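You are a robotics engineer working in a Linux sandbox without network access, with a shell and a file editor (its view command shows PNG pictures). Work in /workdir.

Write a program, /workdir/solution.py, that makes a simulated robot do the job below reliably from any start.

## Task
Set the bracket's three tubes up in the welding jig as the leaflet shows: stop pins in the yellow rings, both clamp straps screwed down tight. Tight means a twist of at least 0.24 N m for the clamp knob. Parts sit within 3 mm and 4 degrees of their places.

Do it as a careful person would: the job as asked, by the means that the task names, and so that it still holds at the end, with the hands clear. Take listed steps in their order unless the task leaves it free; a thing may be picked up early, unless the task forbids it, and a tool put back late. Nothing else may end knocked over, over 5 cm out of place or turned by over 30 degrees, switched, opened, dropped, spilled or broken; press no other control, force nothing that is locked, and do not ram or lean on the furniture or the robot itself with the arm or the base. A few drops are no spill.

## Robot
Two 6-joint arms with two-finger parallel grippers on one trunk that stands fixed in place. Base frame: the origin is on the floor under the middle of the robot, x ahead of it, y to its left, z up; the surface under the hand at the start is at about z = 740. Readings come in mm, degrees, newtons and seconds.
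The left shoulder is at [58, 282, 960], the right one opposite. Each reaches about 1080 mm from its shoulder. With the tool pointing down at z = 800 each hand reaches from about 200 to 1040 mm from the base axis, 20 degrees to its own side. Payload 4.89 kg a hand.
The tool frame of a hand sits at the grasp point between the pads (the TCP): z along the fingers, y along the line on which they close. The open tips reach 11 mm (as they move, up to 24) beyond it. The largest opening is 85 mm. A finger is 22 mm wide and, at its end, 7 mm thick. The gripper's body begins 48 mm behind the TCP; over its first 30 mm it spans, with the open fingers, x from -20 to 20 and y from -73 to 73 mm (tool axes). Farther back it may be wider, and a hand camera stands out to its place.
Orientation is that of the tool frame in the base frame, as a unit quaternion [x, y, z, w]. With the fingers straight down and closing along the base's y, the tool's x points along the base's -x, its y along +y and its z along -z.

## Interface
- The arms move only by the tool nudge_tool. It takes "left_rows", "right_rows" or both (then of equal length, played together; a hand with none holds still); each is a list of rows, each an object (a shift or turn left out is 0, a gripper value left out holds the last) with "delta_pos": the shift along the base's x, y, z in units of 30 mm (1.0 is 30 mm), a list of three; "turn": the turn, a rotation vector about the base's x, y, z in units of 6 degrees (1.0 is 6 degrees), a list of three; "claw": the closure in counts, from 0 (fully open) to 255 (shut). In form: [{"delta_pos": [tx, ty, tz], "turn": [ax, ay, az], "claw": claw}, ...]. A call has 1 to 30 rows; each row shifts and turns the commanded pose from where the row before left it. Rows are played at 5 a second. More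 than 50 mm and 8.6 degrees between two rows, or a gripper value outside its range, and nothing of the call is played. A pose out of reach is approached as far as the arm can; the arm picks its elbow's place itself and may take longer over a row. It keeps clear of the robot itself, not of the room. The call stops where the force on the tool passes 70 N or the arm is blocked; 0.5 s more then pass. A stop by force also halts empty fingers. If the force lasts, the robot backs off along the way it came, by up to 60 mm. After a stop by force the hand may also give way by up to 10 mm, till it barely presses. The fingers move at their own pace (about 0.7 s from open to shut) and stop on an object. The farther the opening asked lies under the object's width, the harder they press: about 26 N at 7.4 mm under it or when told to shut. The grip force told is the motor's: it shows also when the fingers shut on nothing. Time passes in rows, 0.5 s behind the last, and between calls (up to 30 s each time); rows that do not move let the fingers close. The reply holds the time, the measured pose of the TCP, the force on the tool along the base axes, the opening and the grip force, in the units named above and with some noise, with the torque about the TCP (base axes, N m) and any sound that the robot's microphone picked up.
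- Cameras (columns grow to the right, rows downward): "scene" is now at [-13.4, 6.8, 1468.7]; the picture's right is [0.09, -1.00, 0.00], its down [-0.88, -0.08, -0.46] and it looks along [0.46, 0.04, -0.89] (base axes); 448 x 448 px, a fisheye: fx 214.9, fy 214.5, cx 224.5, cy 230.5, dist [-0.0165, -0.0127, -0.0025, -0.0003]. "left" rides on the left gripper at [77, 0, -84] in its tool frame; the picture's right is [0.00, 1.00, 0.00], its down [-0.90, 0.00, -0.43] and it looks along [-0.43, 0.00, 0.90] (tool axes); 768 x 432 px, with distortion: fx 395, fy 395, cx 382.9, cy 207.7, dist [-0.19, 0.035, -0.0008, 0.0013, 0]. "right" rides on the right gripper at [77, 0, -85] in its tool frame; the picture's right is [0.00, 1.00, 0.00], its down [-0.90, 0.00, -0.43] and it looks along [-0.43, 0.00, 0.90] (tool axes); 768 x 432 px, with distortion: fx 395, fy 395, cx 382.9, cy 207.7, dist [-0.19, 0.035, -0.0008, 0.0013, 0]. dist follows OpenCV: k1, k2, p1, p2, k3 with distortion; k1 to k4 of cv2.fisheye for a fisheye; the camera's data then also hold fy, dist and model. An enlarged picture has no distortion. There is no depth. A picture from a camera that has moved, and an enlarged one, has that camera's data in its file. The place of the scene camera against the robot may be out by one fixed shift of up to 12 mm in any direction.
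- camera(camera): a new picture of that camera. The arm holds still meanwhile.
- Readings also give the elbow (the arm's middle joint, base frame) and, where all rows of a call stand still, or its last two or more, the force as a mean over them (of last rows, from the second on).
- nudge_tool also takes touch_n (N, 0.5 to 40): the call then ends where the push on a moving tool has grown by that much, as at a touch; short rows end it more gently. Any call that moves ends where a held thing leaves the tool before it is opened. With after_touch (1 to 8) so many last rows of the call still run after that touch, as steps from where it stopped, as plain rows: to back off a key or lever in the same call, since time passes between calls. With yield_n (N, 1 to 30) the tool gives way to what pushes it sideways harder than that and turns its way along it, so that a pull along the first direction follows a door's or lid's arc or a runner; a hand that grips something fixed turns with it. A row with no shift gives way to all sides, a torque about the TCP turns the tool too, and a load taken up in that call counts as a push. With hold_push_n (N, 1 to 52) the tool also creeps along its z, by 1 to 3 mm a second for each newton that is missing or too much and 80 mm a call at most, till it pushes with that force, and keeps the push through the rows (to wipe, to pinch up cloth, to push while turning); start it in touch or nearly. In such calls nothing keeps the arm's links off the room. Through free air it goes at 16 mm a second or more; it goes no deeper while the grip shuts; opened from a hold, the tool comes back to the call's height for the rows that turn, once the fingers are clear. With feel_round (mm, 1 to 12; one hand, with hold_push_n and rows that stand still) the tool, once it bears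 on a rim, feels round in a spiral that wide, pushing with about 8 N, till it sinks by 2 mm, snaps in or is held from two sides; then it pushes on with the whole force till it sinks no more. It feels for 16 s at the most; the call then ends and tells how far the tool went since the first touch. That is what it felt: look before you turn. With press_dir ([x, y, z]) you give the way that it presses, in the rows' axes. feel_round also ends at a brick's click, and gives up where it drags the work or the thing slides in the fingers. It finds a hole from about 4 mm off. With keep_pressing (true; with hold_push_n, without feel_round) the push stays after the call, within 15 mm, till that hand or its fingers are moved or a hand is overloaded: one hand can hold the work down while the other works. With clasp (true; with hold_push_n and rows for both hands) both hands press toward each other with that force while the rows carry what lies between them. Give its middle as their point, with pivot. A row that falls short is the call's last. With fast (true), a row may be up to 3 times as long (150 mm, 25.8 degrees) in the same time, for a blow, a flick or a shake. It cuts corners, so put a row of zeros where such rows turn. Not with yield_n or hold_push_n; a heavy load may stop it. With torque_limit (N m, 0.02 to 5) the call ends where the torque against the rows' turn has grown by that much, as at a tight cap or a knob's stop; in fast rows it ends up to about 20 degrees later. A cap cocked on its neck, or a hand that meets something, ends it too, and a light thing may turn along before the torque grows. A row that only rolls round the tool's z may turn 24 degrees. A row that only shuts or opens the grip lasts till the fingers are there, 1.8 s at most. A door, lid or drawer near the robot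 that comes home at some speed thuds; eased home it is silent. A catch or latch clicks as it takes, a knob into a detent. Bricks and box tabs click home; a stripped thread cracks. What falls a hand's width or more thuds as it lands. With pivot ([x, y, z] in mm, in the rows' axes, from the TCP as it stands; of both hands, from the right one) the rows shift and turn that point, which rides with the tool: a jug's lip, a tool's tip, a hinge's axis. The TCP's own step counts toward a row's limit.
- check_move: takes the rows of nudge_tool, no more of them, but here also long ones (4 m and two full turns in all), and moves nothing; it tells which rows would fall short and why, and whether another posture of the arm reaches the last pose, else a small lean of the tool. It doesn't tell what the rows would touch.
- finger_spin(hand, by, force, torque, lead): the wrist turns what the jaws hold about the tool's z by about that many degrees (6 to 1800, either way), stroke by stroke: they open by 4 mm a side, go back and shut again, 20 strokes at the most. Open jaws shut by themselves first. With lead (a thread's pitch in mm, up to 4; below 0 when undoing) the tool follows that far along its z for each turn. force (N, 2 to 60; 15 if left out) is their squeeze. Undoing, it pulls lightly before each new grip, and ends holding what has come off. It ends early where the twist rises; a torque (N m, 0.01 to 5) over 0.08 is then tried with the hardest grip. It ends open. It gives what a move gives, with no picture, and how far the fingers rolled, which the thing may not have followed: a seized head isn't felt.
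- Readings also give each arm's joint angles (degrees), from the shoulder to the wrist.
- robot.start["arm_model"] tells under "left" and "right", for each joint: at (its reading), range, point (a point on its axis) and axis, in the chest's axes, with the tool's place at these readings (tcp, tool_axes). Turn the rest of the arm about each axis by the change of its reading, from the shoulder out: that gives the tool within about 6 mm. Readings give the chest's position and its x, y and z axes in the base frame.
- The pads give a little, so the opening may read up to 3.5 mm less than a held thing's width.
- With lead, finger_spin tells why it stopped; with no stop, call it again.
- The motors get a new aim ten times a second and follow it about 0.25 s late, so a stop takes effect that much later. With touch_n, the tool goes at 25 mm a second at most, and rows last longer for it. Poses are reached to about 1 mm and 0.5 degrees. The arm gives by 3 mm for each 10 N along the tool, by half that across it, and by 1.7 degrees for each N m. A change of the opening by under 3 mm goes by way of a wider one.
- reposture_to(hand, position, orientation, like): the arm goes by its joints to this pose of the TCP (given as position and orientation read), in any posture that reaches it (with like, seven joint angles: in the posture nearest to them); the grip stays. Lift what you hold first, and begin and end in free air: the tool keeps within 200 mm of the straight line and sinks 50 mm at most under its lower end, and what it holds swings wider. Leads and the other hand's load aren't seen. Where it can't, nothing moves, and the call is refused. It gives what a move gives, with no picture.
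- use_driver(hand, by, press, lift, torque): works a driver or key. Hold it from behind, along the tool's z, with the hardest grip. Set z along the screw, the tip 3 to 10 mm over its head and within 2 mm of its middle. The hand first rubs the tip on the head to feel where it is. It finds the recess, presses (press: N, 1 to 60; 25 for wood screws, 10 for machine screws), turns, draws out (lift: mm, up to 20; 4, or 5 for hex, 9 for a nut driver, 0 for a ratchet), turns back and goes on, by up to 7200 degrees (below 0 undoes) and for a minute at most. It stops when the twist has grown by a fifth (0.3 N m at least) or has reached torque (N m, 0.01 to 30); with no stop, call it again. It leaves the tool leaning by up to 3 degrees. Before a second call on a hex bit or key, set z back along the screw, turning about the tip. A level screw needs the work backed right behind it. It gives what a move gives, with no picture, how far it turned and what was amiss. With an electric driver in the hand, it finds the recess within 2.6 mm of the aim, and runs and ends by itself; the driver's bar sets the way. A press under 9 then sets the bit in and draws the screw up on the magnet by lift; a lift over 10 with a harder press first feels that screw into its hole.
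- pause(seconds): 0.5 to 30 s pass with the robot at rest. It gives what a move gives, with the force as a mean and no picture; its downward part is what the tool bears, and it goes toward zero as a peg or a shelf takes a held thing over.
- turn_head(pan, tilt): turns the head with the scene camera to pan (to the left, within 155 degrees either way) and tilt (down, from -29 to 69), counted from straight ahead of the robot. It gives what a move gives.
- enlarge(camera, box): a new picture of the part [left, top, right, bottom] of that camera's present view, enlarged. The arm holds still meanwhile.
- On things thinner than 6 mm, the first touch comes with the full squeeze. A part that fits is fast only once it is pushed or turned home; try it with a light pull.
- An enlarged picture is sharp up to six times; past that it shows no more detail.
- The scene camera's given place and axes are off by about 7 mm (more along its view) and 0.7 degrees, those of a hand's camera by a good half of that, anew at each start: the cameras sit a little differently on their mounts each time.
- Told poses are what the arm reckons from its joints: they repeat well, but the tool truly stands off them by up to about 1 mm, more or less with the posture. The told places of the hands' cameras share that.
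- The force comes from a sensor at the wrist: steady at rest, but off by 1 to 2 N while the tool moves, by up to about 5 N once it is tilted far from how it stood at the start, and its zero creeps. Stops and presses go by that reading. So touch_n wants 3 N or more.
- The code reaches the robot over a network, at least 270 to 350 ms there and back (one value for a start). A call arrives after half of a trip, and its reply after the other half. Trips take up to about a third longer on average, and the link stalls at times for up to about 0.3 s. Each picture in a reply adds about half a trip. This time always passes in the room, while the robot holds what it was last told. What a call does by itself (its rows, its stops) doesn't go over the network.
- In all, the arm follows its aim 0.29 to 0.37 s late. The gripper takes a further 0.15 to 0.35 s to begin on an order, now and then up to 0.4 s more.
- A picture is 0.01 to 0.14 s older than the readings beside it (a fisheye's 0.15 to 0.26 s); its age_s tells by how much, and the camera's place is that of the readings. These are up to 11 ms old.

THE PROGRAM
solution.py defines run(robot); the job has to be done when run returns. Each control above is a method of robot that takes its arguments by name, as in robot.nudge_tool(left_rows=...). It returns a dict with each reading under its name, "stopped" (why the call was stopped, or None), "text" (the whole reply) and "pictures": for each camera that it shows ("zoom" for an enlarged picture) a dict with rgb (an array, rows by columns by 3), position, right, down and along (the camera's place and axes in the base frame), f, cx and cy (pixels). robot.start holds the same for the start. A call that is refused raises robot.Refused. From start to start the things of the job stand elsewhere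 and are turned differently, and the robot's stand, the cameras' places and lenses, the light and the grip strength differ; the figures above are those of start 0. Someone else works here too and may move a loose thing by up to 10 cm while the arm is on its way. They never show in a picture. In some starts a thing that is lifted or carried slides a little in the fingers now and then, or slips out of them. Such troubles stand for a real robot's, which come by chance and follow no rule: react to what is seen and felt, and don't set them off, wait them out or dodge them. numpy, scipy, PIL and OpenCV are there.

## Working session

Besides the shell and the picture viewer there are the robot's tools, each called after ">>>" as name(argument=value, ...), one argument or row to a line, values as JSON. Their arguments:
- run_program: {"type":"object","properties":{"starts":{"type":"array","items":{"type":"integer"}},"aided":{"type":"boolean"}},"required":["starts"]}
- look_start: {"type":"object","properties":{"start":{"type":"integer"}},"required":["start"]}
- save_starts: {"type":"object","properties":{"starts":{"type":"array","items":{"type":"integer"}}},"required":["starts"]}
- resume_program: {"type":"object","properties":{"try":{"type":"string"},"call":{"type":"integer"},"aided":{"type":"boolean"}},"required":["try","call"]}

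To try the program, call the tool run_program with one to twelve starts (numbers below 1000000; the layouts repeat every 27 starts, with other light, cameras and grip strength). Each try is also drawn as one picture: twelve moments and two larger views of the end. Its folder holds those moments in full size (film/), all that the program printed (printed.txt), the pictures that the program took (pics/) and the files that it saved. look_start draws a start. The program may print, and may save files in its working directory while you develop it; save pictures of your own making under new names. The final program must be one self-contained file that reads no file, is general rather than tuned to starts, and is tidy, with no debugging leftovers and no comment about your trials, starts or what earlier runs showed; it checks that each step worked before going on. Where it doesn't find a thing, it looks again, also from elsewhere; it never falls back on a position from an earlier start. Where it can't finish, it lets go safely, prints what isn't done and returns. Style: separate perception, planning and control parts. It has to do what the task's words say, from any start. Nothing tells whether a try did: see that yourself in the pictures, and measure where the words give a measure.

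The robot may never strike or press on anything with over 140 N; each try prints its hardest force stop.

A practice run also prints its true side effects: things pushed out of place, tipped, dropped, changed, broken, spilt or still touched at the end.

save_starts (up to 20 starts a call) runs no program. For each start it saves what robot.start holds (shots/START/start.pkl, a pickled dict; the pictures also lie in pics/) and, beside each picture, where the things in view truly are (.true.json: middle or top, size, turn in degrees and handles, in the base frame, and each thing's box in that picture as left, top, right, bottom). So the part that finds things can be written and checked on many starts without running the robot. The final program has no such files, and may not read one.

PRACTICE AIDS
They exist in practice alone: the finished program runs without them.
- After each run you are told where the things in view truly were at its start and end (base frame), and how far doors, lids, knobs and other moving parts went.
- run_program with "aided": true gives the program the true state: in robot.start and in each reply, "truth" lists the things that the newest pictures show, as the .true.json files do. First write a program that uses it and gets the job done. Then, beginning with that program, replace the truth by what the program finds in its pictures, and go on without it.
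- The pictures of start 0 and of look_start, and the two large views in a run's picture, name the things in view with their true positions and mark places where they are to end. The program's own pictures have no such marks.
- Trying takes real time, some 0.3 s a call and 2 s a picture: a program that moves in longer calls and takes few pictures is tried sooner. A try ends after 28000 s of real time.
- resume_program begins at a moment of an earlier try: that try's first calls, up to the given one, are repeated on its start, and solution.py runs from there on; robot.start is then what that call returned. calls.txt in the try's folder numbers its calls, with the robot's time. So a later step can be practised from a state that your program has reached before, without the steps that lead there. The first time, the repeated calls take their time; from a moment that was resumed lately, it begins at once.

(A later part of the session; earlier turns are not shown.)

```bash
cd /workdir && cat src/c_view.py src/d_parts.py
```

```text
# ======================================================================================
# Perception: pictures, the jig, and where the cameras truly sit
# ======================================================================================


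def ramp(values, zero_at, one_at):
    return np.clip((values - zero_at) / (one_at - zero_at), 0, 1)


class View:
    """A hand camera's picture, with the camera's place corrected by its mounting error."""

    def __init__(self, picture, mount, tool, opening, wood=None):
        self.rgb = picture["rgb"]
        u, _, vt = np.linalg.svd(np.column_stack([picture["right"], picture["down"], picture["along"]]))
        self.told = frame(picture["position"], u @ vt)
        self.pose = self.told @ mount
        self.focal = float(picture["f"])
        self.centre = np.array([picture["cx"], picture["cy"]], float) - 0.5
        self.distortion = np.array(picture.get("dist", np.zeros(5)), float)
        self.size = np.array(self.rgb.shape[1::-1])
        self.tool, self.opening, self.wood = tool, opening, wood

    @property
    def eye(self):
        return self.pose[:3, 3]

    def project(self, points, pose=None):
        pose = self.pose if pose is None else pose
        local = (np.asarray(points, float) - pose[:3, 3]) @ pose[:3, :3]
        depth = np.maximum(local[..., 2], 1.0)
        x, y = local[..., 0] / depth, local[..., 1] / depth
        k1, k2, p1, p2, k3 = self.distortion
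        r2 = np.minimum(x * x + y * y, 4.0)
        gain = 1 + r2 * (k1 + r2 * (k2 + r2 * k3))
        return self.centre + self.focal * np.stack([x * gain + 2 * p1 * x * y + p2 * (r2 + 2 * x * x),
                                                    y * gain + p1 * (r2 + 2 * y * y) + 2 * p2 * x * y], -1)

    def inside(self, pixels, border=1.0):
        return np.all((pixels >= border) & (pixels <= self.size - 1 - border), axis=-1)

    def rays(self, pixels):
        plain = (np.asarray(pixels, float).reshape(-1, 1, 2) - self.centre) / self.focal
        plain = cv2.undistortPointsIter(plain, np.eye(3), self.distortion, None, None, (3, 25, 1e-7)).reshape(-1, 2)
        rays = np.column_stack([plain, np.ones(len(plain))]) @ self.pose[:3, :3].T
        return rays / np.linalg.norm(rays, axis=1, keepdims=True)

    def on_level(self, pixels, z):
        rays = self.rays(pixels)
        return self.eye + rays * ((z - self.eye[2]) / np.minimum(rays[:, 2], -1e-3))[:, None]

    def sample(self, image, pixels):
        """The image's values at the pixels; 0 outside it."""
        return map_coordinates(image, [pixels[..., 1], pixels[..., 0]], order=1, cval=0.0)

    def plan_view(self, image, origin, xs, ys):
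        """The image as it lies on the x-y plane of the frame `origin`: rows along x, columns along y."""
        grid = np.stack([*np.meshgrid(xs, ys, indexing="ij"), np.zeros((len(xs), len(ys)))], -1)
        pixels = self.project(apply(origin, grid)).astype(np.float32)
        return cv2.remap(image, pixels[..., 0], pixels[..., 1], cv2.INTER_LINEAR)

    @cached_property
    def hand(self):
        return [solid.at(self.tool) for solid in (*fingers(round(self.opening)), PALM)]

    @cached_property
    def channels(self):
        return cv2.split(self.rgb.astype(np.float32))

    @cached_property
    def log_colour(self):
        return np.log(cv2.GaussianBlur(self.rgb.astype(np.float32), (0, 0), 0.8) + 4)

    @cached_property
    def likeness(self):
        """How much each pixel looks like each material, from 0 to 1, judged against the bench's wood."""
        red, green, blue = np.moveaxis(self.log_colour - self.wood.astype(np.float32), -1, 0)
        cold, vivid = (blue - red) / 0.56, 2 * green - red - blue
        warm = red - green + 0.4 * vivid > 0
        neutral = ramp(np.abs(vivid), 0.3, 0.2)
        unpainted = np.maximum(ramp(cv2.GaussianBlur(vivid, (0, 0), 1.3), -0.04, 0), ramp(green, -0.2, 0.1))
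        return {"gold": ramp(vivid, 0.1, 0.44) * warm,
                "green": ramp(vivid, 0.2, 0.8) * ~warm,
                "red": ramp(-vivid, 0.15, 0.6),
                "steel": ramp(cold, 0.4, 0.64) * ramp(cold, 0.95, 0.8) * ramp(green, -1.3, -0.8) * neutral * unpainted,
                "grey": ramp(cold, 0.15, 0.35) * ramp(cold, 0.95, 0.8) * neutral}

    def brightness(self):
        return np.log(cv2.GaussianBlur(self.rgb.astype(np.float32).mean(2), (0, 0), 0.7) + 15)


def hole_evidence(view, origin, xs, ys):
    """A plan view that is high on dark spots the size of the jig's holes."""
    step = xs[1] - xs[0]
    plan = view.plan_view(view.brightness(), origin, xs, ys)
    spots = cv2.GaussianBlur(plan, (0, 0), 11 / step) - cv2.GaussianBlur(plan, (0, 0), 3.5 / step)
    valid = cv2.erode((plan > 2).astype(np.uint8), np.ones((int(24 / step),) * 2, np.uint8))
    return cv2.GaussianBlur(np.clip(spots, -0.1, 0.3) * valid, (0, 0), 4 / step)


def match_holes(view, origin, reach, yaws):
    """The jig's pose near `origin` (within `reach` in x and y) that best explains the dark spots."""
    step, half = 2.0, 100
    xs, ys = (np.arange(-r - half * step, r + half * step + 1, step) for r in reach)
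    evidence = hole_evidence(view, origin, xs, ys)
    rgb = view.rgb.astype(np.float32) + 15
    yellow = view.plan_view(np.clip(np.log(rgb[..., 1] / rgb[..., 2]) - 0.6, 0, 0.3), origin, xs, ys)
    yellow = cv2.GaussianBlur(yellow, (0, 0), 14 / step)
    rows, columns = len(xs) - 2 * half, len(ys) - 2 * half
    best = (-np.inf, None)
    for yaw in yaws:
        score = np.zeros((rows, columns), np.float32)
        for image, places, weight in ((evidence, HOLES, 1.0), (yellow, RINGS, 4.0)):
            for i, j, _ in np.round(apply(turn("z", yaw), places) / step).astype(int) + half:
                score += weight * image[i:i + rows, j:j + columns]
        i, j = np.unravel_index(score.argmax(), score.shape)
        if score[i, j] > best[0]:
            best = (score[i, j], origin @ shift(xs[i + half], ys[j + half], 0) @ turn("z", yaw))
    return best[1]


def measure_holes(view, jig, slack=4.0):
    """The jig's holes that show clearly, as their places in the jig and their pixels."""
    image = view.brightness()
    angles = np.linspace(0, 2 * np.pi, 40, endpoint=False)
    spokes = np.column_stack([np.cos(angles), np.sin(angles), np.zeros(40)])
    design = spokes + UP
    places, pixels = [], []
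    for hole in HOLES:
        ringed = any(np.array_equal(hole, ring) for ring in RINGS)
        radius, sign = (RING_RADIUS, -1) if ringed else (HOLE_RADIUS, 1)
        centre = hole.copy()
        for span in (slack, 2.0, 1.5):
            radii = np.arange(radius - span - 0.5, radius + span + 0.5, 0.1)
            at = view.project(apply(jig, centre + spokes[:, None] * radii[:, None]))
            if not view.inside(at).all():
                break
            profile = view.sample(image, at)
            rise = sign * (profile[:, 10:] - profile[:, :-10])
            found = radii[rise.argmax(1) + 5]
            weights = np.ones(40)
            for _ in range(8):
                fit = np.linalg.lstsq(design * weights[:, None], found * weights, rcond=None)[0]
                errors = found - design @ fit
                weights = 1 / np.hypot(1, errors / 0.25)
            centre[:2] += fit[:2]
        else:
            if (np.abs(errors) < 0.55).mean() > 0.8 and abs(fit[2] - radius) < 0.9 and np.median(rise.max(1)) > 0.04:
                places.append(hole)
                pixels.append(view.project(apply(jig, centre)))
    return np.array(places).reshape(-1, 3), np.array(pixels).reshape(-1, 2)


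@dataclass
class Sighting:
    """The jig's holes as one picture shows them."""
    view: View
    places: np.ndarray
    pixels: np.ndarray

    @classmethod
    def of(cls, view, jig, reach=(16, 16), yaws=(-1, 0, 1)):
        return cls(view, *measure_holes(view, match_holes(view, jig, reach, yaws)))

    def errors(self, jig, camera=None):
        return (self.view.project(apply(jig, self.places), camera) - self.pixels).ravel() * 395 / self.view.focal


def calibrate(sightings, jig):
    """The camera's mounting error and the jig's pose that agree with sightings from several sides."""
    def poses(x):
        return twist(x[:6]), jig @ twist([*x[6:9], 0, 0, x[9]])

    def residuals(x):
        mount, pose = poses(x)
        arm_errors = x[10:].reshape(-1, 6)
        seen = [s.errors(pose, s.view.told @ twist(error) @ mount) / 0.3 for s, error in zip(sightings, arm_errors)]
        return np.concatenate([*seen, x[:3] / 6, x[3:6] / 0.8, (arm_errors / ([0.5] * 3 + [0.06] * 3)).ravel()])

    start = least_squares(lambda x: residuals(np.r_[x, np.zeros(6 * len(sightings))]), np.zeros(10)).x
    fit = least_squares(residuals, np.r_[start, np.zeros(6 * len(sightings))], loss="soft_l1", f_scale=2.0)
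    return poses(fit.x)


def jig_from_here(view, jig):
    """The jig's pose as this one picture has it, which takes out the arm's local error."""
    sighting = Sighting(view, *measure_holes(view, jig, 3.0))
    if len(sighting.places) < 3:
        return jig

    def pose(x):
        return frame(x[:3]) @ jig @ turn("z", x[3])

    fit = least_squares(lambda x: np.r_[sighting.errors(pose(x)) / 0.3, x / [1.0, 1.0, 0.5, 0.1]],
                        np.zeros(4), loss="soft_l1")
    return pose(fit.x)



# ======================================================================================
# Perception: the loose parts and the leaflet
# ======================================================================================

FLAT = np.array([15, 15, 0.01, 0.01, 0.01, 15])
FREE = np.array([15, 15, 8, 12, 12, 15])
STRAP_ROLLS = (0, 35, -35, 90)


def hidden(view, points, solids, grown=0.0):
    """Whether any of the solids lies between the camera and each point."""
    flags = np.zeros(len(points), bool)
    if len(points):
        low, high = np.minimum(points.min(0), view.eye) - grown, np.maximum(points.max(0), view.eye) + grown
        for solid in solids:
            if (solid.high > low).all() and (solid.low < high).all():
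                flags |= solid.hides(view.eye, points, grown)
    return flags


def beyond(view, points):
    """Points far along the same lines of sight."""
    rays = points - view.eye
    return view.eye + 1200 * rays / np.linalg.norm(rays, axis=1, keepdims=True)


def in_sight(view, points, solids=()):
    return view.inside(view.project(points), 4) & ~hidden(view, points, view.hand, 1.0) & ~hidden(view, points, solids, 0.5)


def wood_colour(views, jig):
    """The bench's colour around the jig as this camera shows it."""
    grid = corners(np.arange(-200, 130, 10), np.arange(-400, 401, 10), [BENCH_LEVEL])
    points = apply(jig, grid[(grid[:, 0] < -140) | (np.abs(grid[:, 1]) > 175)])
    samples = []
    for view in views:
        columns, rows = view.project(points[in_sight(view, points)]).round().astype(int).T
        samples.append(view.log_colour[rows, columns])
    samples = np.vstack(samples)
    return np.median(samples - samples[:, 1:2], 0) + np.median(samples[:, 1])


def silhouette(kind, pose, view):
    """Points on a part's outline, the outward normal at each, and the length of outline that each stands for."""
    eye, outline = apply(inverse(pose), view.eye), kind.outline_in(pose)
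    pieces = []
    for solid in outline:
        points, edges, first, second = solid.creases
        rays = points - eye
        rim = (np.sum(rays * first, 1) > 0) != (np.sum(rays * second, 1) > 0)
        rim[rim] = ~np.any([other.hides(eye, eye + 2 * rays[rim], -0.1) for other in outline if other is not solid], 0)
        normals = np.cross(edges[rim], rays[rim] / np.linalg.norm(rays[rim], axis=1, keepdims=True))
        normals *= np.sign(np.sum(normals * (first + second)[rim], 1, keepdims=True))
        pieces.append((points[rim], normals))
    points, normals = (np.vstack(column) for column in zip(*pieces))
    lengths = np.maximum(np.linalg.norm(normals, axis=1), 1e-9)
    return apply(pose, points), (normals / lengths[:, None]) @ pose[:3, :3].T, lengths


def halfway(view, points, steps):
    """How many steps out from each point the picture is an even mix of the colours on both sides of it."""
    lines = view.project(points[:, None] + np.linspace(-2.5, 3, 12)[:, None] * steps[:, None])
    colours = np.stack([view.sample(channel, lines) for channel in view.channels], -1)
    colours -= colours[:, -2:].mean(1, keepdims=True)
    inner = colours[:, :2].mean(1, keepdims=True)
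    mix = np.sum(colours * inner, -1) / (np.sum(inner * inner, -1) + 1)
    return np.clip(0.5 * ramp(mix, 0.2, 0.8).sum(1) - 2.75, -1.5, 2.0)


def leeway(kind, pose, normals, to_eye):
    """How far inside and outside its outline a part's colour may end: metal seen aslant mirrors the room."""
    facing = to_eye @ pose[:3, 2]
    end_face = np.maximum(normals @ pose[:3, 2] * facing, 0) * (np.abs(facing) < 0.6) * (kind is PIN)
    side_face = np.maximum(-normals[:, 2], 0) * (np.abs(normals @ pose[:3, 0]) < 0.5) * (kind.colour == "steel")
    return -kind.width * end_face, kind.width * side_face


@dataclass
class Match:
    """A pose fitted to pictures; `seen` and `found` are lengths of outline on the part's four sides."""
    kind: Kind
    pose: np.ndarray
    seen: np.ndarray
    found: np.ndarray

    @property
    def score(self):
        return 2 * self.found.sum() - self.seen.sum()

    @property
    def share(self):
        return self.found.sum() / max(self.seen.sum(), 1.0)

    @property
    def good(self):
        return self.found.sum() > 30 and self.share > 0.6 and np.all(self.found > 0.3 * (self.seen - 10))

    @property
    def whole(self):
        return self.good and self.found.min() > 6


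class Fitter:
    """Fits parts' outlines to pictures, leaving out what other things hide or share a colour with."""

    def __init__(self, views, scene, ignoring=None):
        self.views, self.scene, self.ignoring = views, scene, ignoring
        self.others = [part for part in scene.parts if part is not ignoring]
        self.screens = scene.obstacles(ignoring)
        self.rings = [ring.at(scene.jig) for ring in RING_MARKS]

    def lookalikes(self, colour):
        solids = [solid for part in self.others if part.kind.colour == colour for solid in part.solids()]
        return solids + (self.rings if colour == "gold" else [])

    def edges(self, kind, pose, view, span):
        """The visible outline, and how far outside each of its points the colour truly ends."""
        points, normals, lengths = silhouette(kind, pose, view)
        distances = np.linalg.norm(view.eye - points, axis=1)
        to_eye, behind = (view.eye - points) / distances[:, None], beyond(view, points + normals)
        usable = in_sight(view, points + 3 * to_eye, self.screens) & ~hidden(view, behind, self.lookalikes(kind.colour), 0.5)
        if kind.colour == "steel":
            usable &= hidden(view, behind, [self.scene.bench]) & ~hidden(view, behind, [self.scene.leaflet])
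        points, normals, lengths, pixel = points[usable], normals[usable], lengths[usable], distances[usable] / view.focal
        inward, outward = leeway(kind, pose, normals, to_eye[usable])
        steps = np.linspace(inward - span - 2 * pixel, outward + span + 2 * pixel, 33, axis=1)
        lines = view.project(points[:, None] + steps[..., None] * normals[:, None])
        profile = view.sample(view.likeness[kind.colour], lines) - 0.5
        last = np.cumsum(profile, 1).argmax(1).clip(0, 31)
        rows = np.arange(len(points))
        inner, outer = profile[rows, last], profile[rows, last + 1]
        crossed = (inner > 0) & (outer <= 0) & view.inside(lines[rows, last + 1])
        offsets = steps[rows, last] + (steps[:, 1] - steps[:, 0]) * inner / np.maximum(inner - outer, 1e-3) * crossed
        blur = 0.8 if kind.colour == "steel" else halfway(view, points + offsets[:, None] * normals, pixel[:, None] * normals)
        offsets += crossed * pixel * blur
        return points, normals, lengths, pixel, offsets - np.clip(offsets, inward, outward), crossed

    def fit(self, kind, guess, slack, axes=np.eye(3), spans=(9, 9, 5, 3, 2, 1.2, 1.2)):
        """The best pose near the guess; `slack` is its spread in shift and turn along the given axes."""
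        basis = np.kron(np.eye(2), axes)
        prior = basis @ np.diag(1 / np.square(slack)) @ basis.T
        pose = guess
        for span in spans:
            information, pull = prior.copy(), prior @ np.concatenate(difference(pose, guess))
            for view in self.views:
                points, normals, lengths, pixel, offsets, crossed = self.edges(kind, pose, view, span)
                rows = np.hstack([normals, np.radians(np.cross(points - pose[:3, 3], normals))])
                scale = 0.3 * span + 0.3 * pixel
                weights = lengths / 8 * np.where(crossed, 1, 0.3 * (span > 4)) * np.where(offsets, 1, 0.1) / (scale ** 2 + offsets ** 2)
                information += (rows.T * weights) @ rows
                pull += rows.T @ (weights * offsets)
            step = np.linalg.solve(information, pull)
            pose = frame(pose[:3, 3] + step[:3], twist(step)[:3, :3] @ pose[:3, :3])
        return self.judge(kind, pose)

    def judge(self, kind, pose):
        seen, found = np.zeros(4), np.zeros(4)
        for view in self.views:
            _, normals, lengths, pixel, offsets, crossed = self.edges(kind, pose, view, 2.5)
            local = normals @ (view.pose if kind.round else turn("z", heading(pose[:3, 0])))[:3, :3]
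            side = np.round(np.arctan2(0.8 * local[:, 1], local[:, 0]) / (np.pi / 2)).astype(int) % 4
            tolerance = (1.0 if kind.colour == "steel" else 0.6) + pixel
            seen += np.bincount(side, lengths, 4)
            found += np.bincount(side, lengths * crossed * ramp(np.abs(offsets), 2 * tolerance, 0.5 * tolerance), 4)
        return Match(kind, pose, seen, found)


def right_way_up(kind, pose):
    return max((pose @ twin for twin in kind.twins), key=lambda twin: twin[2, 2])


def roll_of(pose):
    return float(np.degrees(np.arctan2(pose[2, 1], pose[2, 2])))


def levelled(kind, pose):
    """The nearest attitude in which the part rests on a flat surface, about the same middle."""
    if kind.round:
        bearing, tilt = heading(pose[:3, 2]), angle_between(pose[:3, 2], UP)
        righting = turn("z", bearing) @ turn("y", 90 * round(tilt / 90) - tilt) @ turn("z", -bearing)
        return frame(pose[:3, 3], righting[:3, :3] @ pose[:3, :3])
    pose = right_way_up(kind, pose)
    on_edge = abs(roll_of(pose)) > (72 if kind is STRAP else 45)
    return frame(pose[:3, 3]) @ turn("z", heading(pose[:3, 0])) @ turn("x", 90 * np.sign(roll_of(pose)) * on_edge)


def bottom_of(kind, pose):
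    return apply(pose, kind.points)[:, 2].min()


def set_on(kind, pose, level):
    return moved(pose, UP * (level - bottom_of(kind, pose)))


def lean_of(kind, pose):
    return angle_between(right_way_up(kind, pose)[:3, 2], levelled(kind, pose)[:3, 2])


def point_shank(fitter, pose):
    """A lying pin's pose, turned so that its shank is at the end where the pictures show grey."""
    def greyness(option):
        points = apply(option, corners((-3, 0, 3), (-3, 0, 3), (-22, -25, -28)))
        values = np.concatenate([view.sample(view.likeness["grey"], view.project(points[in_sight(view, points, [PIN_BODY.at(option)])]))
                                 for view in fitter.views])
        return (values.sum() + 2) / (len(values) + 5)

    return max((pose, pose @ turn("y", 180)), key=greyness)


def merit(match):
    """A match's score; that a round part stands on its head takes more evidence."""
    return match.score - 0.25 * match.seen.sum() * (match.kind.round and match.pose[2, 2] < -0.7)


def fit_loose(fitter, scene, kind, guess):
    """A loose part's pose near the guess: resting flat if that explains the pictures, else leaning."""
    slack = FREE * ([1, 1, 1, 0.1, 1, 1] if kind.colour == "steel" else 1)
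    free = fitter.fit(kind, guess, slack, turn("z", heading(guess[:3, 0]))[:3, :3])
    rest, levels = levelled(kind, free.pose), scene.levels_at(free.pose[:3, 3])
    rests = [set_on(kind, rest, level) for level in levels]
    if kind.round and abs(rest[2, 2]) > 0.7:
        rests += [set_on(kind, rest @ turn("x", 180), level) for level in levels]
    match = max((fitter.fit(kind, rest, FLAT, spans=(8, 5, 3, 2, 1.2, 1.2)) for rest in rests), key=merit)
    if free.share > match.share + (0.05 if scene.props(kind, free.pose, fitter.ignoring) else 0.3):
        match = free
    if kind is PIN and abs(match.pose[2, 2]) < 0.7:
        match.pose = point_shank(fitter, match.pose)
    return match


def patches(fitter, scene, view, colour):
    """Unexplained patches of a colour, each as points on a level a little over the bench."""
    step, level = 2.5, scene.jig @ shift(0, 0, BENCH_LEVEL + 22)
    xs, ys = np.arange(BENCH.low[0] - 10, 400, step), np.arange(BENCH.low[1] + 10, BENCH.high[1] - 10, step)
    mask = (view.plan_view(view.likeness[colour], level, xs, ys) > 0.5).astype(np.uint8)
    grid = apply(level, np.stack([*np.meshgrid(xs, ys, indexing="ij"), np.zeros(mask.shape)], -1))
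    points = beyond(view, grid[mask > 0])
    mask[mask > 0] = ~hidden(view, points, fitter.lookalikes(colour) + view.hand + [scene.leaflet], 2.0)
    size = 6 if colour == "steel" else 3
    count, labels = cv2.connectedComponents(cv2.morphologyEx(mask, cv2.MORPH_OPEN, np.ones((size, size), np.uint8)))
    found = [grid[labels == label] for label in range(1, count)]
    return [points for points in found if (1200 if colour == "steel" else 250) < len(points) * step ** 2 < 14000]


def guesses(scene, view, kind, patch):
    """Poses in which a part of this kind could make the patch."""
    middle = patch.mean(0)
    yaw = heading(np.linalg.svd(patch - middle, full_matrices=False)[2][0])
    attitudes = {PIN: [np.eye(4)] + [turn("z", yaw + by) @ turn("y", 90) for by in (0, 45, 90, 135)],
                 KNOB: [turn("z", by) for by in (0, 24, 48)]
                 + [turn("z", yaw + by) @ turn("y", 90) @ turn("z", 18) for by in range(0, 360, 45)],
                 STRAP: [turn("z", yaw) @ turn("x", roll) for roll in STRAP_ROLLS],
                 BRACE: [turn("z", yaw) @ turn("x", roll) for roll in (0, 90, 180, 270)]}.get(kind, [turn("z", yaw)])
    for attitude, level in product(attitudes, scene.levels_at(middle)):
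        pose = set_on(kind, attitude, level)
        pose = right_way_up(kind, pose)
        height = apply(pose, np.vstack([solid.points for solid in kind.outline_in(pose)]))[:, 2].mean()
        yield moved(pose, view.on_level(view.project(middle), height)[0] * [1, 1, 0])


def discover(views, scene):
    """Adds the parts that the views show and the scene does not hold yet."""
    for colour, view in product(("gold", "red", "green", "steel"), views):
        for patch in patches(Fitter(views, scene), scene, view, colour):
            fitter = Fitter(views, scene)
            tries = [fitter.fit(kind, guess, FLAT, spans=(12, 8, 4, 2)) for kind in scene.missing() if kind.colour == colour
                     for guess in guesses(scene, view, kind, patch)]
            tries = sorted(tries, key=lambda match: -match.score)[:3]
            best = max((fit_loose(fitter, scene, match.kind, match.pose) for match in tries),
                       key=merit, default=None)
            if best is not None and best.whole:
                scene.parts.append(Part(best.kind, best.pose))


def refresh(views, scene):
    """Brings the loose parts up to date with the views, and forgets those that are gone."""
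    for part in [part for part in scene.parts if not part.placed]:
        fitter = Fitter(views, scene, part)
        if fitter.judge(part.kind, part.pose).seen.sum() < 70:
            continue
        starts = [part.pose]
        if part.kind is STRAP:
            flat, level = frame(part.centre) @ turn("z", heading(part.pose[:3, 0])), bottom_of(STRAP, part.pose)
            starts += [set_on(STRAP, flat @ turn("x", roll), level) for roll in STRAP_ROLLS]
        match = max((fit_loose(fitter, scene, part.kind, start) for start in starts), key=lambda match: match.score)
        if match.whole:
            part.pose = match.pose
        elif not match.good:
            scene.parts.remove(part)
    discover(views, scene)


def fit_in_hand(view, scene, kind, pose):
    """Where a held part truly is: it can slide and swing between the pads, but not across them."""
    across = view.tool[:3, 1]
    ahead = np.cross(across, pose[:3, 2]) if abs(across @ pose[:3, 2]) < 0.7 else view.tool[:3, 0]
    axes = np.column_stack([ahead / norm(ahead), across, np.cross(ahead / norm(ahead), across)])
    spin = 15 if kind is KNOB else 0.7
    fitter = Fitter([view], scene)
    fitter.screens = []
    firm = fitter.fit(kind, pose, [0.7, 0.4, 0.5, 0.5, 1.0, spin], axes, spans=(3, 2, 1.2, 0.8, 0.8))
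    slid = fitter.fit(kind, pose, [8, 0.5, 8, 0.7, 15, spin], axes, spans=(12, 9, 9, 5, 3, 2, 1.2, 0.8, 0.8))
    return slid if slid.good and slid.share > firm.share + 0.08 else firm


def is_in_place(views, scene, part):
    """Whether the views show a placed part where it should be."""
    fitter = Fitter(views, scene, part)
    spins = (0, 24, 48) if part.kind is KNOB else (0,)
    slack = [5, 5, 3, 2, 2, 15 if part.kind is KNOB else 4]
    match = max((fitter.fit(part.kind, part.pose @ turn("z", spin), slack, spans=(6, 5, 3, 2, 1.2, 1.2)) for spin in spins),
                key=lambda match: match.score)
    offset, rotation = difference(part.pose, match.pose)
    trace("sits", part.kind.name, match.good, round(match.share, 2), offset, rotation, truth_error(part.kind, part.pose))
    return (match.good and norm(offset[:2]) < 2.6 and -6 < offset[2] < 3.5
            and norm(rotation[:2]) < 6 and (part.kind.round or abs(rotation[2]) < 3))


def find_leaflet(views, jig):
    """The leaflet's pose: pale paper inside its front face's border, and none outside it."""
    slope = np.array([135, 0, 265]) / np.hypot(135, 265)
    foot = [(y, 1) for y in np.linspace(-195, 195, 14)]
    sides = [(y, rise) for y in (-205, 205) for rise in (20, 50, 80, 110)]
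    inner = np.array([(0, y, 0) + slope * (rise + 4) for y, rise in foot + sides])
    outer = np.array([(-7, y, 0) for y, _ in foot] + [(0, y * 1.06, 0) + slope * rise for y, rise in sides])
    papers = []
    for view in views:
        paper = view.likeness["grey"] * ramp(view.log_colour[..., 1] - view.wood[1], -0.6, -0.3)
        pixels = np.indices(view.size[::-1] // 4)[::-1].reshape(2, -1).T * 4 + 1.5
        clear = ~hidden(view, view.eye + 400 * view.rays(pixels), view.hand)
        clear = cv2.resize(clear.reshape(view.size[::-1] // 4).astype(np.float32), tuple(view.size))
        papers.append(cv2.GaussianBlur((paper - 0.5) * clear, (0, 0), 1.5))

    def best_of(xs, ys, yaws):
        places = corners(xs, ys, [BENCH_LEVEL])
        best = (-np.inf,)
        for yaw in yaws:
            points = apply(jig, places[:, None] + apply(turn("z", yaw), np.vstack([inner, outer])))
            values = sum(view.sample(paper, view.project(points)) for view, paper in zip(views, papers))
            scores = values[:, :len(inner)].sum(1) - values[:, len(inner):].sum(1)
            best = max(best, (scores.max(), *places[scores.argmax(), :2], yaw))
        return best

    _, x, y, yaw = best_of(np.arange(130, 340, 8), np.arange(-300, 301, 12), np.arange(-30, 31, 3))
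    score, x, y, yaw = best_of(x + np.arange(-8, 9, 2), y + np.arange(-18, 19, 3), yaw + np.arange(-3, 3.1, 1))
    return jig @ shift(x, y, BENCH_LEVEL) @ turn("z", yaw) if score > 6 else None


class Scene:
    """What is known of the workplace, and the places where the fingers have had a try already."""

    def __init__(self, jig):
        self.jig, self.parts, self.tried = jig, [], []
        self.bench = BENCH.at(jig)
        self.fixtures = [self.bench] + [solid.at(jig) for solid in FIXTURES]
        self.leaflet = Solid(LEAFLET.points * [1, 2, 1]).at(jig @ shift(150, 0, BENCH_LEVEL))

    def obstacles(self, without=None):
        return self.fixtures + [self.leaflet] + [solid for part in self.parts if part is not without for solid in part.solids()]

    def props(self, kind, pose, without=None):
        """Whether a part in this pose leans, and has something to lean on."""
        skin = apply(pose, kind.skin)
        raised = skin[skin[:, 2] > skin[:, 2].min() + 4]
        return lean_of(kind, pose) > 5 and any(solid.distance(raised).min() < 3 for solid in self.obstacles(without)[1:])

    def missing(self):
        return [kind for kind in KINDS if sum(part.kind is kind for part in self.parts) < kind.count]

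    def strays(self):
        """The loose parts that lie on the jig."""
        def on_jig(part):
            return (np.abs(apply(inverse(self.jig) @ part.pose, part.kind.skin)[:, :2]) < PLATE.high[:2] - 12).all(1).any()

        return [part for part in self.parts if not part.placed and on_jig(part)]

    def levels_at(self, point):
        """The heights of the surfaces that a part around this point could rest on."""
        x, y, _ = apply(inverse(self.jig), point)
        outside = max(abs(x) - PLATE.high[0], abs(y) - PLATE.high[1])
        levels = [BENCH_LEVEL] * int(outside > -25) + [0.0] * int(outside < 15)
        levels += [RAIL_LEVEL] * int(abs(x + 55) < 60 and abs(y + 265) < 80)
        levels += [25.0] * any(part.placed and part.kind.colour == "steel" and part.solids()[0].distance(point) < 30
                               for part in self.parts)
        return [self.jig[2, 3] + level for level in levels]
```

```bash
cd /workdir && cat src/e_plan.py
```

```text
# ======================================================================================
# Planning: grasps, places to look from, and ways to get there
# ======================================================================================

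APPROACH = 70.0
CLEAR_LEVEL = 78.0


def gaps(points, needs, solids, within=20.0):
    """The room left between the points and each solid that is near them."""
    low, high = points.min(0) - within, points.max(0) + within
    found = []
    for solid in solids:
        if (solid.high > low).all() and (solid.low < high).all():
            near = ((points > solid.low - within) & (points < solid.high + within)).all(1)
            if near.any():
                found.append((solid.distance(points[near]) - needs[near]).min())
    return np.array(found)


def hand_gaps(tools, opening, solids):
    points, needs = hand_skin(round(opening))
    return gaps(np.vstack([apply(tool, points) for tool in tools]), np.tile(needs, len(tools)), solids)


def finger_places(tools):
    """About where the two fingertips are for each tool pose."""
    return np.stack([tools[..., :3, :] @ [0, side, 20, 1] for side in (20, -20)], -2)


def crowding(tool, width, opening, solids, own):
    """The cost of how near the hand comes to things as it closes in on a part or leaves it; the bench comes first."""
    closed = hand_gaps([tool], width, solids[1:])
    if (closed < 0.6).any():
        return np.inf
    swept = [tool @ shift(0, 0, -back) for back in (0, 8, 18, 35, APPROACH)]
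    room = np.r_[closed, hand_gaps(swept, opening, solids[1:] + own)]
    floor = np.r_[hand_gaps([tool], width, solids[:1]), hand_gaps([tool], opening, solids[:1])]
    if (np.r_[room, floor] < 0.6).any():
        return np.inf
    return float(np.sum(np.maximum(5 - np.r_[room, floor], 0) ** 2) / 8 + 2 * np.sum(np.maximum(2.5 - room, 0) ** 2))


def strain(arm, tools):
    """The cost of each tool pose for the arm; infinite where it is out of reach."""
    postures = arm.postures(tools)
    lean = np.degrees(np.arccos(np.clip(-tools[..., 2, 2], -1, 1)))
    roll = np.abs(postures[..., 5])
    across = -np.sign(arm.shoulder[1]) * tools[..., 1, 3]
    cost = ((lean / 22) ** 2 + (np.maximum(30 - arm.spare_reach(postures), 0) / 12) ** 2
            + roll / 200 + (np.maximum(roll - 150, 0) / 12) ** 2 + (np.maximum(across - 150, 0) / 80) ** 2)
    return np.where(arm.reaches(tools) & (across < 340), cost, np.inf)


@lru_cache(maxsize=None)
def holds(kind):
    """Ways to hold a kind of part, as the tool's poses in the part's frame, and their costs."""
    tip = finger_tip(kind.width)
    options = []
    if kind.round:
        seats = [(1, 8, 0.0), (1, 3, 1.0), (8, 6, 0.7)] if kind is PIN else [(5, 7, 0.0), (5, 3, 1.0), (-1, 5, 3.0)]
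        for (height, depth, cost), tilt, flip in product(seats, [*range(0, 91, 10), 125, 135, 145], (0, 180)):
            hold = shift(0, 0, height) @ turn("y", tilt) @ turn("z", flip) @ FINGERS_DOWN @ shift(0, 0, depth - tip)
            options.append((hold, cost))
    else:
        length, _, top = kind.points.max(0)
        pad = corners(np.linspace(-11, 11, 12), [0], np.linspace(tip - 38, tip, 39))
        floors = [(-5, 0.0), (1.2, 0.3)] if kind is STRAP else [(3, 0.0), (9, 1.5)]
        for (floor, cost), tilt, flip in product(floors, range(-60, 61, 10), (0, 180)):
            hold = turn("y", tilt) @ turn("z", flip) @ FINGERS_DOWN
            hold = moved(hold, UP * (floor - top - apply(hold, pad)[:, 2].min()))
            touching = apply(hold, pad)[np.abs(apply(hold, pad)[:, 2]) <= top]
            for offset in (0, 7, -7, 14, -14, 24, -24, 36, -36, 50, -50):
                if abs(offset) < 0.5 * length:
                    options.append((moved(hold, (offset - touching[:, 0].mean(), 0, 0)),
                                    cost + 60 / len(touching) + (offset / 15) ** 2))
    return np.array([hold for hold, _ in options]), np.array([cost for _, cost in options])


def equivalents(kind, pose):
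    """The poses in which the part fills the same space, each with a cost of nothing."""
    if kind.round:
        if abs(pose[2, 2]) < 0.7:
            pose = pose @ turn("z", heading(inverse(pose)[:2, 2]))
        return [(pose @ turn("z", spin), 0.0) for spin in range(0, 360, 15)]
    return [(right_way_up(kind, pose) @ turn("z", spin), 0.0) for spin in ((0,) if kind is BRACE else (0, 180))]


@dataclass
class Transfer:
    """One hand's taking of a part from `source` to `target`."""
    hand: str
    hold: np.ndarray
    source: np.ndarray
    target: np.ndarray
    opening: float
    cost: float
    final: bool


def lifted(scene, kind, pose):
    """The part raised straight up until it is clear of all that stands on the jig."""
    return moved(pose, UP * max(scene.jig[2, 3] + CLEAR_LEVEL - bottom_of(kind, pose), 0))


def plan_transfer(scene, arms, part, sources, targets, limit=60.0, final=True):
    """The cheapest direct transfer, or None; sources and targets are (pose, cost) pairs."""
    kind, solids, own = part.kind, scene.obstacles(part), part.solids()
    grips, grip_costs = holds(kind)
    openings = [(14, 0.0), (7, 2.0)] + [(24, 2.0), (36, 3.0)] * (kind.round and not final)
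    best = None

    def strains(arm, options):
        poses = np.array([pose for pose, _ in options])
        rises = np.array([lifted(scene, kind, pose) for pose in poses])
        tools = poses[None] @ grips[:, None]
        free = arm.reaches(tools @ shift(0, 0, -APPROACH)) & arm.reaches((0.5 * (poses + rises))[None] @ grips[:, None])
        repeats = sum(np.linalg.norm(finger_places(tools)[..., 0, :] - place, axis=-1) < 6 for place in scene.tried)
        return np.where(free, strain(arm, tools) + [cost for _, cost in options] + 6 * repeats, np.inf)

    def cheapest(grip, options, costs, openings, bound, own=None):
        choice = (bound, None, None)
        for index in np.argsort(costs):
            for opening, extra in openings:
                if costs[index] + extra < choice[0]:
                    pose = options[index][0]
                    cost = crowding(pose @ grip, kind.width, kind.width + opening, solids, own or Part(kind, pose).solids())
                    choice = min(choice, (costs[index] + extra + cost, pose, kind.width + opening), key=lambda entry: entry[0])
        return choice

    for hand, arm in arms.items() if sources and targets else ():
        taking, putting = strains(arm, sources), strains(arm, targets)
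        least = grip_costs + taking.min(1) + putting.min(1)
        for i in np.argsort(least):
            if least[i] >= limit:
                break
            take, source, opening = cheapest(grips[i], sources, taking[i], openings, limit - grip_costs[i] - putting[i].min(), own)
            if source is not None:
                put, target, _ = cheapest(grips[i], targets, putting[i], [(8, 0.0)], limit - grip_costs[i] - take)
                if target is not None:
                    limit = grip_costs[i] + take + put
                    best = Transfer(hand, grips[i], source, target, opening, limit, final)
    return best


def room_around(scene, part, pose):
    """How far each point on the part, in this pose, is from all else; the bench's edge counts too."""
    skin = apply(pose, part.kind.skin)
    local = apply(inverse(scene.jig), skin)[:, :2]
    near = [solid for solid in scene.obstacles(part)[1:] if (solid.high > skin.min(0) - 30).all() and (solid.low < skin.max(0) + 30).all()]
    return np.min([*(local - BENCH.low[:2]).T + 10, *(BENCH.high[:2] - local).T, *(solid.distance(skin) for solid in near)], 0)


def free_spots(scene, part):
    """Poses for the part on clear bench, handy ones first; a round part that is upside down is laid on its side."""
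    kind, attitude = part.kind, frame(axes=levelled(part.kind, part.pose)[:3, :3])
    rest = set_on(kind, turn("y", 90) if kind.round and attitude[2, 2] < 0.7 else attitude, scene.jig[2, 3] + BENCH_LEVEL)
    places = apply(scene.jig, corners(np.arange(-170, 140, 30), np.arange(-480, 481, 30), [0])) * [1, 1, 0]
    order = np.linalg.norm(places[:, :2] - part.centre[:2], axis=1) + 2 * np.maximum(places[:, 0] - 800, 0)
    for place in places[np.argsort(order)]:
        poses = [moved(turn("z", yaw) @ rest, place) for yaw in ((0,) if kind.round and rest[2, 2] > 0.7 else range(0, 360, 45))]
        poses = [pose for pose in poses if room_around(scene, part, pose).min() > 28]
        if poses:
            yield poses


def spare_places(scene, part):
    """Targets for a part that only has to get out of the way."""
    return [option for spot in islice(free_spots(scene, part), 0, 24, 4) for pose in spot for option in equivalents(part.kind, pose)]


def loose_fits(part):
    """Poses into which the shutting fingers would level or swivel the part; such a grip will do for the way to clear bench."""
    kind = part.kind
    rest = set_on(kind, levelled(kind, part.pose), bottom_of(kind, part.pose))
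    poses = [rest] if lean_of(kind, part.pose) > 5 else []
    if kind.round and abs(rest[2, 2]) < 0.7:
        middle = apply(rest, (kind.points.min(0) + kind.points.max(0)) / 2)
        poses += [frame(middle) @ turn("z", swivel) @ frame(axes=rest[:3, :3]) for swivel in (-60, -30, 30, 60, 90)]
    return [(twin, 4.0) for pose in poses for twin, _ in equivalents(kind, pose)]


def plan_tipping(scene, arms, part):
    """A transfer that takes a bar by its upper edge and leans it over on clear bench, so that it falls flat."""
    kind, pose = part.kind, right_way_up(part.kind, part.pose)
    source = shift(*pose[:2, 3], bottom_of(kind, pose) + 21.5) @ turn("z", heading(pose[:3, 0]))
    lean = turn("x", -55 * np.sign(roll_of(pose)))
    targets = [(shift(*rest[:2, 3], scene.jig[2, 3] + BENCH_LEVEL + 32) @ turn("z", heading(rest[:3, 0])) @ lean, 0.0)
               for spot in islice(free_spots(scene, part), 0, 40, 4) for rest in spot]
    return plan_transfer(scene, arms, part, [(source, 0.0)], targets, final=False)


def plan_move(scene, arms, part, targets):
    """The next transfer that brings a part to one of the targets, by way of clear bench if need be."""
    kind, sources = part.kind, equivalents(part.kind, part.pose)
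    direct = plan_transfer(scene, arms, part, sources, targets)
    if direct is not None and direct.cost < 22:
        return direct
    if not kind.round and abs(roll_of(right_way_up(kind, part.pose))) > 22:
        return plan_tipping(scene, arms, part) or direct
    sources += loose_fits(part)
    escape = plan_transfer(scene, arms, part, sources, spare_places(scene, part), final=False)
    for spot in islice(free_spots(scene, part), 0, 24, 4) if escape is not None else ():
        onward = [(pose, plan_transfer(scene, arms, part, equivalents(kind, pose), targets, 25)) for pose in spot]
        stops = [(twin, plan.cost) for pose, plan in onward if plan is not None for twin, _ in equivalents(kind, pose)]
        first = plan_transfer(scene, arms, part, sources, stops, 80.0 if direct is None else direct.cost - 10, final=False)
        if first is not None:
            return first
    return direct or escape


@dataclass
class Push:
    """Shut fingers that come down at `tool` and shove a part over the bench `by` a shift."""
    hand: str
    tool: np.ndarray
    by: np.ndarray


def pushing_tools(part, way):
    """Tool poses with the shut fingers just behind a part that is to go this way."""
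    level = max(bottom_of(part.kind, part.pose) + 2.5, apply(part.pose, part.kind.points)[:, 2].max() - 11)
    for yaw, tilt in product((0, 90, 180, 270), range(-60, 61, 10)):
        tool = turn("z", heading(way) + yaw) @ turn("y", tilt) @ FINGERS_DOWN
        tips = apply(tool, np.vstack([pad.points for pad in fingers(0)[:2]]))
        tool = moved(tool, [*part.centre[:2], level] - tips[tips[:, 2] < tips[:, 2].min() + 0.1].mean(0))
        while (hand_gaps([tool], 0, part.solids()) < 4).any():
            tool = moved(tool, -3 * way)
        yield tool


def plan_push(scene, arms, part):
    """A push that brings a part which no grip can get at nearer, or out from between other things."""
    def awkwardness(by):
        distance = min(norm((part.centre + by - arm.shoulder)[:2]) for arm in arms.values())
        return 10 * (room_around(scene, part, moved(part.pose, by)) < 20).mean() + max(distance - 820, 0) / 20 + norm(by) / 100

    along = heading(part.pose[:3, 2 if part.kind.round and abs(part.pose[2, 2]) < 0.7 else 0])
    shifts = [length * turn("z", along + way)[:3, 0] for way in (0, 90, 180, 270) for length in (40, 80, 120, 160)]
    least, shares = min(room_around(scene, part, part.pose).min(), 6) - 1.5, np.linspace(0, 1, 17)
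    for by in sorted(shifts, key=awkwardness):
        if all(room_around(scene, part, moved(part.pose, share * by)).min() > least for share in shares):
            paths = [np.array([moved(tool, 50 * UP), moved(tool, 20 * UP), *(moved(tool, share * by) for share in shares)])
                     for tool in pushing_tools(part, by / norm(by))]
            options = [(strain(arm, path).max(), hand, path) for hand, arm in arms.items() for path in paths]
            for cost, hand, path in sorted(options, key=lambda option: option[0]):
                if np.isfinite(cost) and (hand_gaps(path, 0, scene.obstacles(part)) > 2).all():
                    return Push(hand, path[2], by)
    return None


def plan_set_down(scene, arm, part, in_hand):
    """A pose on clear bench for a part that is in the hand already."""
    solids = scene.obstacles()
    for spot in islice(free_spots(scene, part), 40):
        poses = [frame(pose[:3, 3]) @ turn("z", spin) @ frame(axes=pose[:3, :3])
                 for pose in spot for spin in (range(0, 360, 30) if len(spot) == 1 and part.kind.round else (0,))]
        costs = strain(arm, np.array(poses) @ inverse(in_hand))
        best = poses[costs.argmin()]
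        if costs.min() < 12 and (hand_gaps([best @ inverse(in_hand)], part.kind.width + 9, solids[1:]) > 4).all():
            return best
    return None


def calibration_poses(arm, jig):
    """Tool poses that show the jig from different sides and with the hand turned differently."""
    bearing, side = heading(jig[:3, 3] - arm.shoulder), np.sign(arm.shoulder[1])
    for yaw, tilt, distance in ((0, 0, 400), (0, 25, 250), (90 * side, -5, 300), (-90 * side, -5, 300), (-150 * side, -35, 330)):
        attitude = turn("z", bearing + yaw) @ turn("y", -tilt) @ FINGERS_DOWN
        camera = attitude @ CAMERA @ turn("x", 7)
        posture = arm.postures(moved(attitude, jig[:3, 3] - distance * camera[:3, 2] - camera[:3, 3]))
        posture[1] -= max(15 - arm.spare_reach(posture), 0)
        yield arm.pose(posture)


@lru_cache(maxsize=None)
def outlooks():
    """Tool attitudes that put a point well above the fingers in the picture, and the line of sight of each."""
    sight = (CAMERA @ turn("x", 10))[:3, :3]
    directions = [np.eye(4)] + [turn("z", way) @ turn("y", tilt) @ turn("z", -way)
                                for tilt in (12, 22, 32, 42, 52) for way in range(0, 360, 20)]
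    cameras = np.array([(way @ turn("z", spin) @ turn("x", 180))[:3, :3] for way in directions for spin in range(0, 360, 15)])
    return np.array([frame(axes=camera @ sight.T) for camera in cameras]), cameras[:, :, 2]


def plan_look(scene, arm, now, points, towards, distance):
    """A tool pose from which the camera sees the points, looking about `towards`; and its cost."""
    tools, sights = outlooks()
    middle = (points.min(0) + points.max(0)) / 2
    options = []
    for stretch in (1.0, 1.3):
        tools = tools.copy()
        tools[:, :3, 3] = middle - stretch * distance * sights - tools[:, :3, :3] @ CAMERA[:3, 3]
        cameras = tools @ CAMERA
        local = (points[None] - cameras[:, None, :3, 3]) @ cameras[:, :3, :3]
        x, y = np.moveaxis(local[..., :2] / np.maximum(local[..., 2:], 1), -1, 0)
        unseen = np.maximum.reduce([np.abs(x) - 1.0, -y - 0.5, y - 0.14, 0 * x]).mean(1)
        change = np.abs(arm.postures(tools) - arm.postures(now))[:, 3:].sum(1)
        costs = (0.25 * strain(arm, tools) + 60 * unseen + change / 120 + 5 * (stretch - 1)
                 + (np.degrees(np.arccos(np.clip(sights @ towards / norm(towards), -1, 1))) / 8) ** 2)
        options += [(costs[i], tools[i]) for i in np.argsort(costs)[:150] if np.isfinite(costs[i])]
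    solids, floor = scene.obstacles(), scene.jig[2, 3] + CLEAR_LEVEL - 15
    for cost, tool in sorted(options, key=lambda option: option[0]):
        if apply(tool, hand_skin(WIDEST)[0])[:, 2].min() > floor and not (hand_gaps([tool], WIDEST, solids) < 15).any():
            return tool, cost
    return None, np.inf


def plan_route(scene, arm, start, end, opening, load=None):
    """Tool poses that lead up, over and down from start to end; `load` is a held part's points in the tool's frame."""
    points, needs = hand_skin(round(opening))
    if load is not None:
        points, needs = np.vstack([points, load]), np.r_[needs, np.zeros(len(load))]
    first, last = arm.postures(start), arm.postures(end)

    def leg(a, b):
        steps = max(norm(arm.pose(a)[:3, 3] - arm.pose(b)[:3, 3]) / 35, np.abs(a - b)[[0, 3, 4, 5]].sum() / 7.5)
        postures = np.linspace(a, b, int(np.ceil(steps)) + 1)[1:]
        postures[:, 1] -= np.maximum(3 - arm.spare_reach(postures), 0)
        return [arm.pose(posture) for posture in postures]

    hang = max(pose[2, 3] - apply(pose, points)[:, 2].min() for pose in [start] + leg(first, last))
    cruise = scene.jig[2, 3] + CLEAR_LEVEL + hang
    for back, rise in ((0, 0), (50, 0), (100, 30), (200, 60), (300, 150)):
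        stations = [first, first.copy(), first.copy(), last.copy(), last.copy(), last]
        for station in stations[1:5]:
            station[2] = max(station[2], cruise + rise)
        for station in stations[2:4]:
            station[1] = min(station[1], max(station[1] - back, 520))
        route = [pose for a, b in zip(stations, stations[1:]) for pose in leg(a, b)]
        least = min([12.0, *(min(gaps(apply(pose, points), needs, [scene.leaflet]), default=12) - 2 for pose in (start, end))])
        if all((gaps(apply(pose, points), needs, [scene.leaflet]) >= least).all() for pose in route):
            return route[:-1] + [end]
    return None


@dataclass
class Stroke:
    """A hand's grip on a knob in the knob's frame, and the turns about the stud between which it can screw."""
    hand: str
    hold: np.ndarray
    first: float
    last: float


def plan_stroke(scene, arms, knob):
    """The longest stroke with the most upright hand; far studs need the hand to lean."""
    solids, spins = scene.obstacles(knob), np.arange(360, -360, -6)
    options = []
    for (hand, arm), tilt, flip in product(arms.items(), range(0, 41, 5), (0, 180)):
        hold = shift(0, 0, 5) @ turn("y", tilt) @ turn("z", flip) @ FINGERS_DOWN @ shift(0, 0, 7 - finger_tip(KNOB.width))
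        tools = np.array([frame(knob.centre) @ turn("z", spin) @ hold for spin in spins])
        free = arm.reaches(tools, 12, 8) & arm.reaches(tools @ shift(0, 0, -APPROACH))
        edges = np.flatnonzero(np.diff(np.r_[0, free, 0]))
        for begin, end in zip(edges[::2], edges[1::2] - 1):
            if end - begin >= 8:
                options.append((tilt / 5 + 40 / (end - begin) + strain(arm, tools[begin:end]).mean() / 4,
                                tools[begin:end + 1:3], Stroke(hand, hold, spins[begin], spins[end])))
    for _, tools, stroke in sorted(options, key=lambda option: option[0]):
        if not (hand_gaps([moved(tool, -7 * UP) for tool in tools], KNOB.width + 12, solids) < 2).any():
            return stroke
    return None
```

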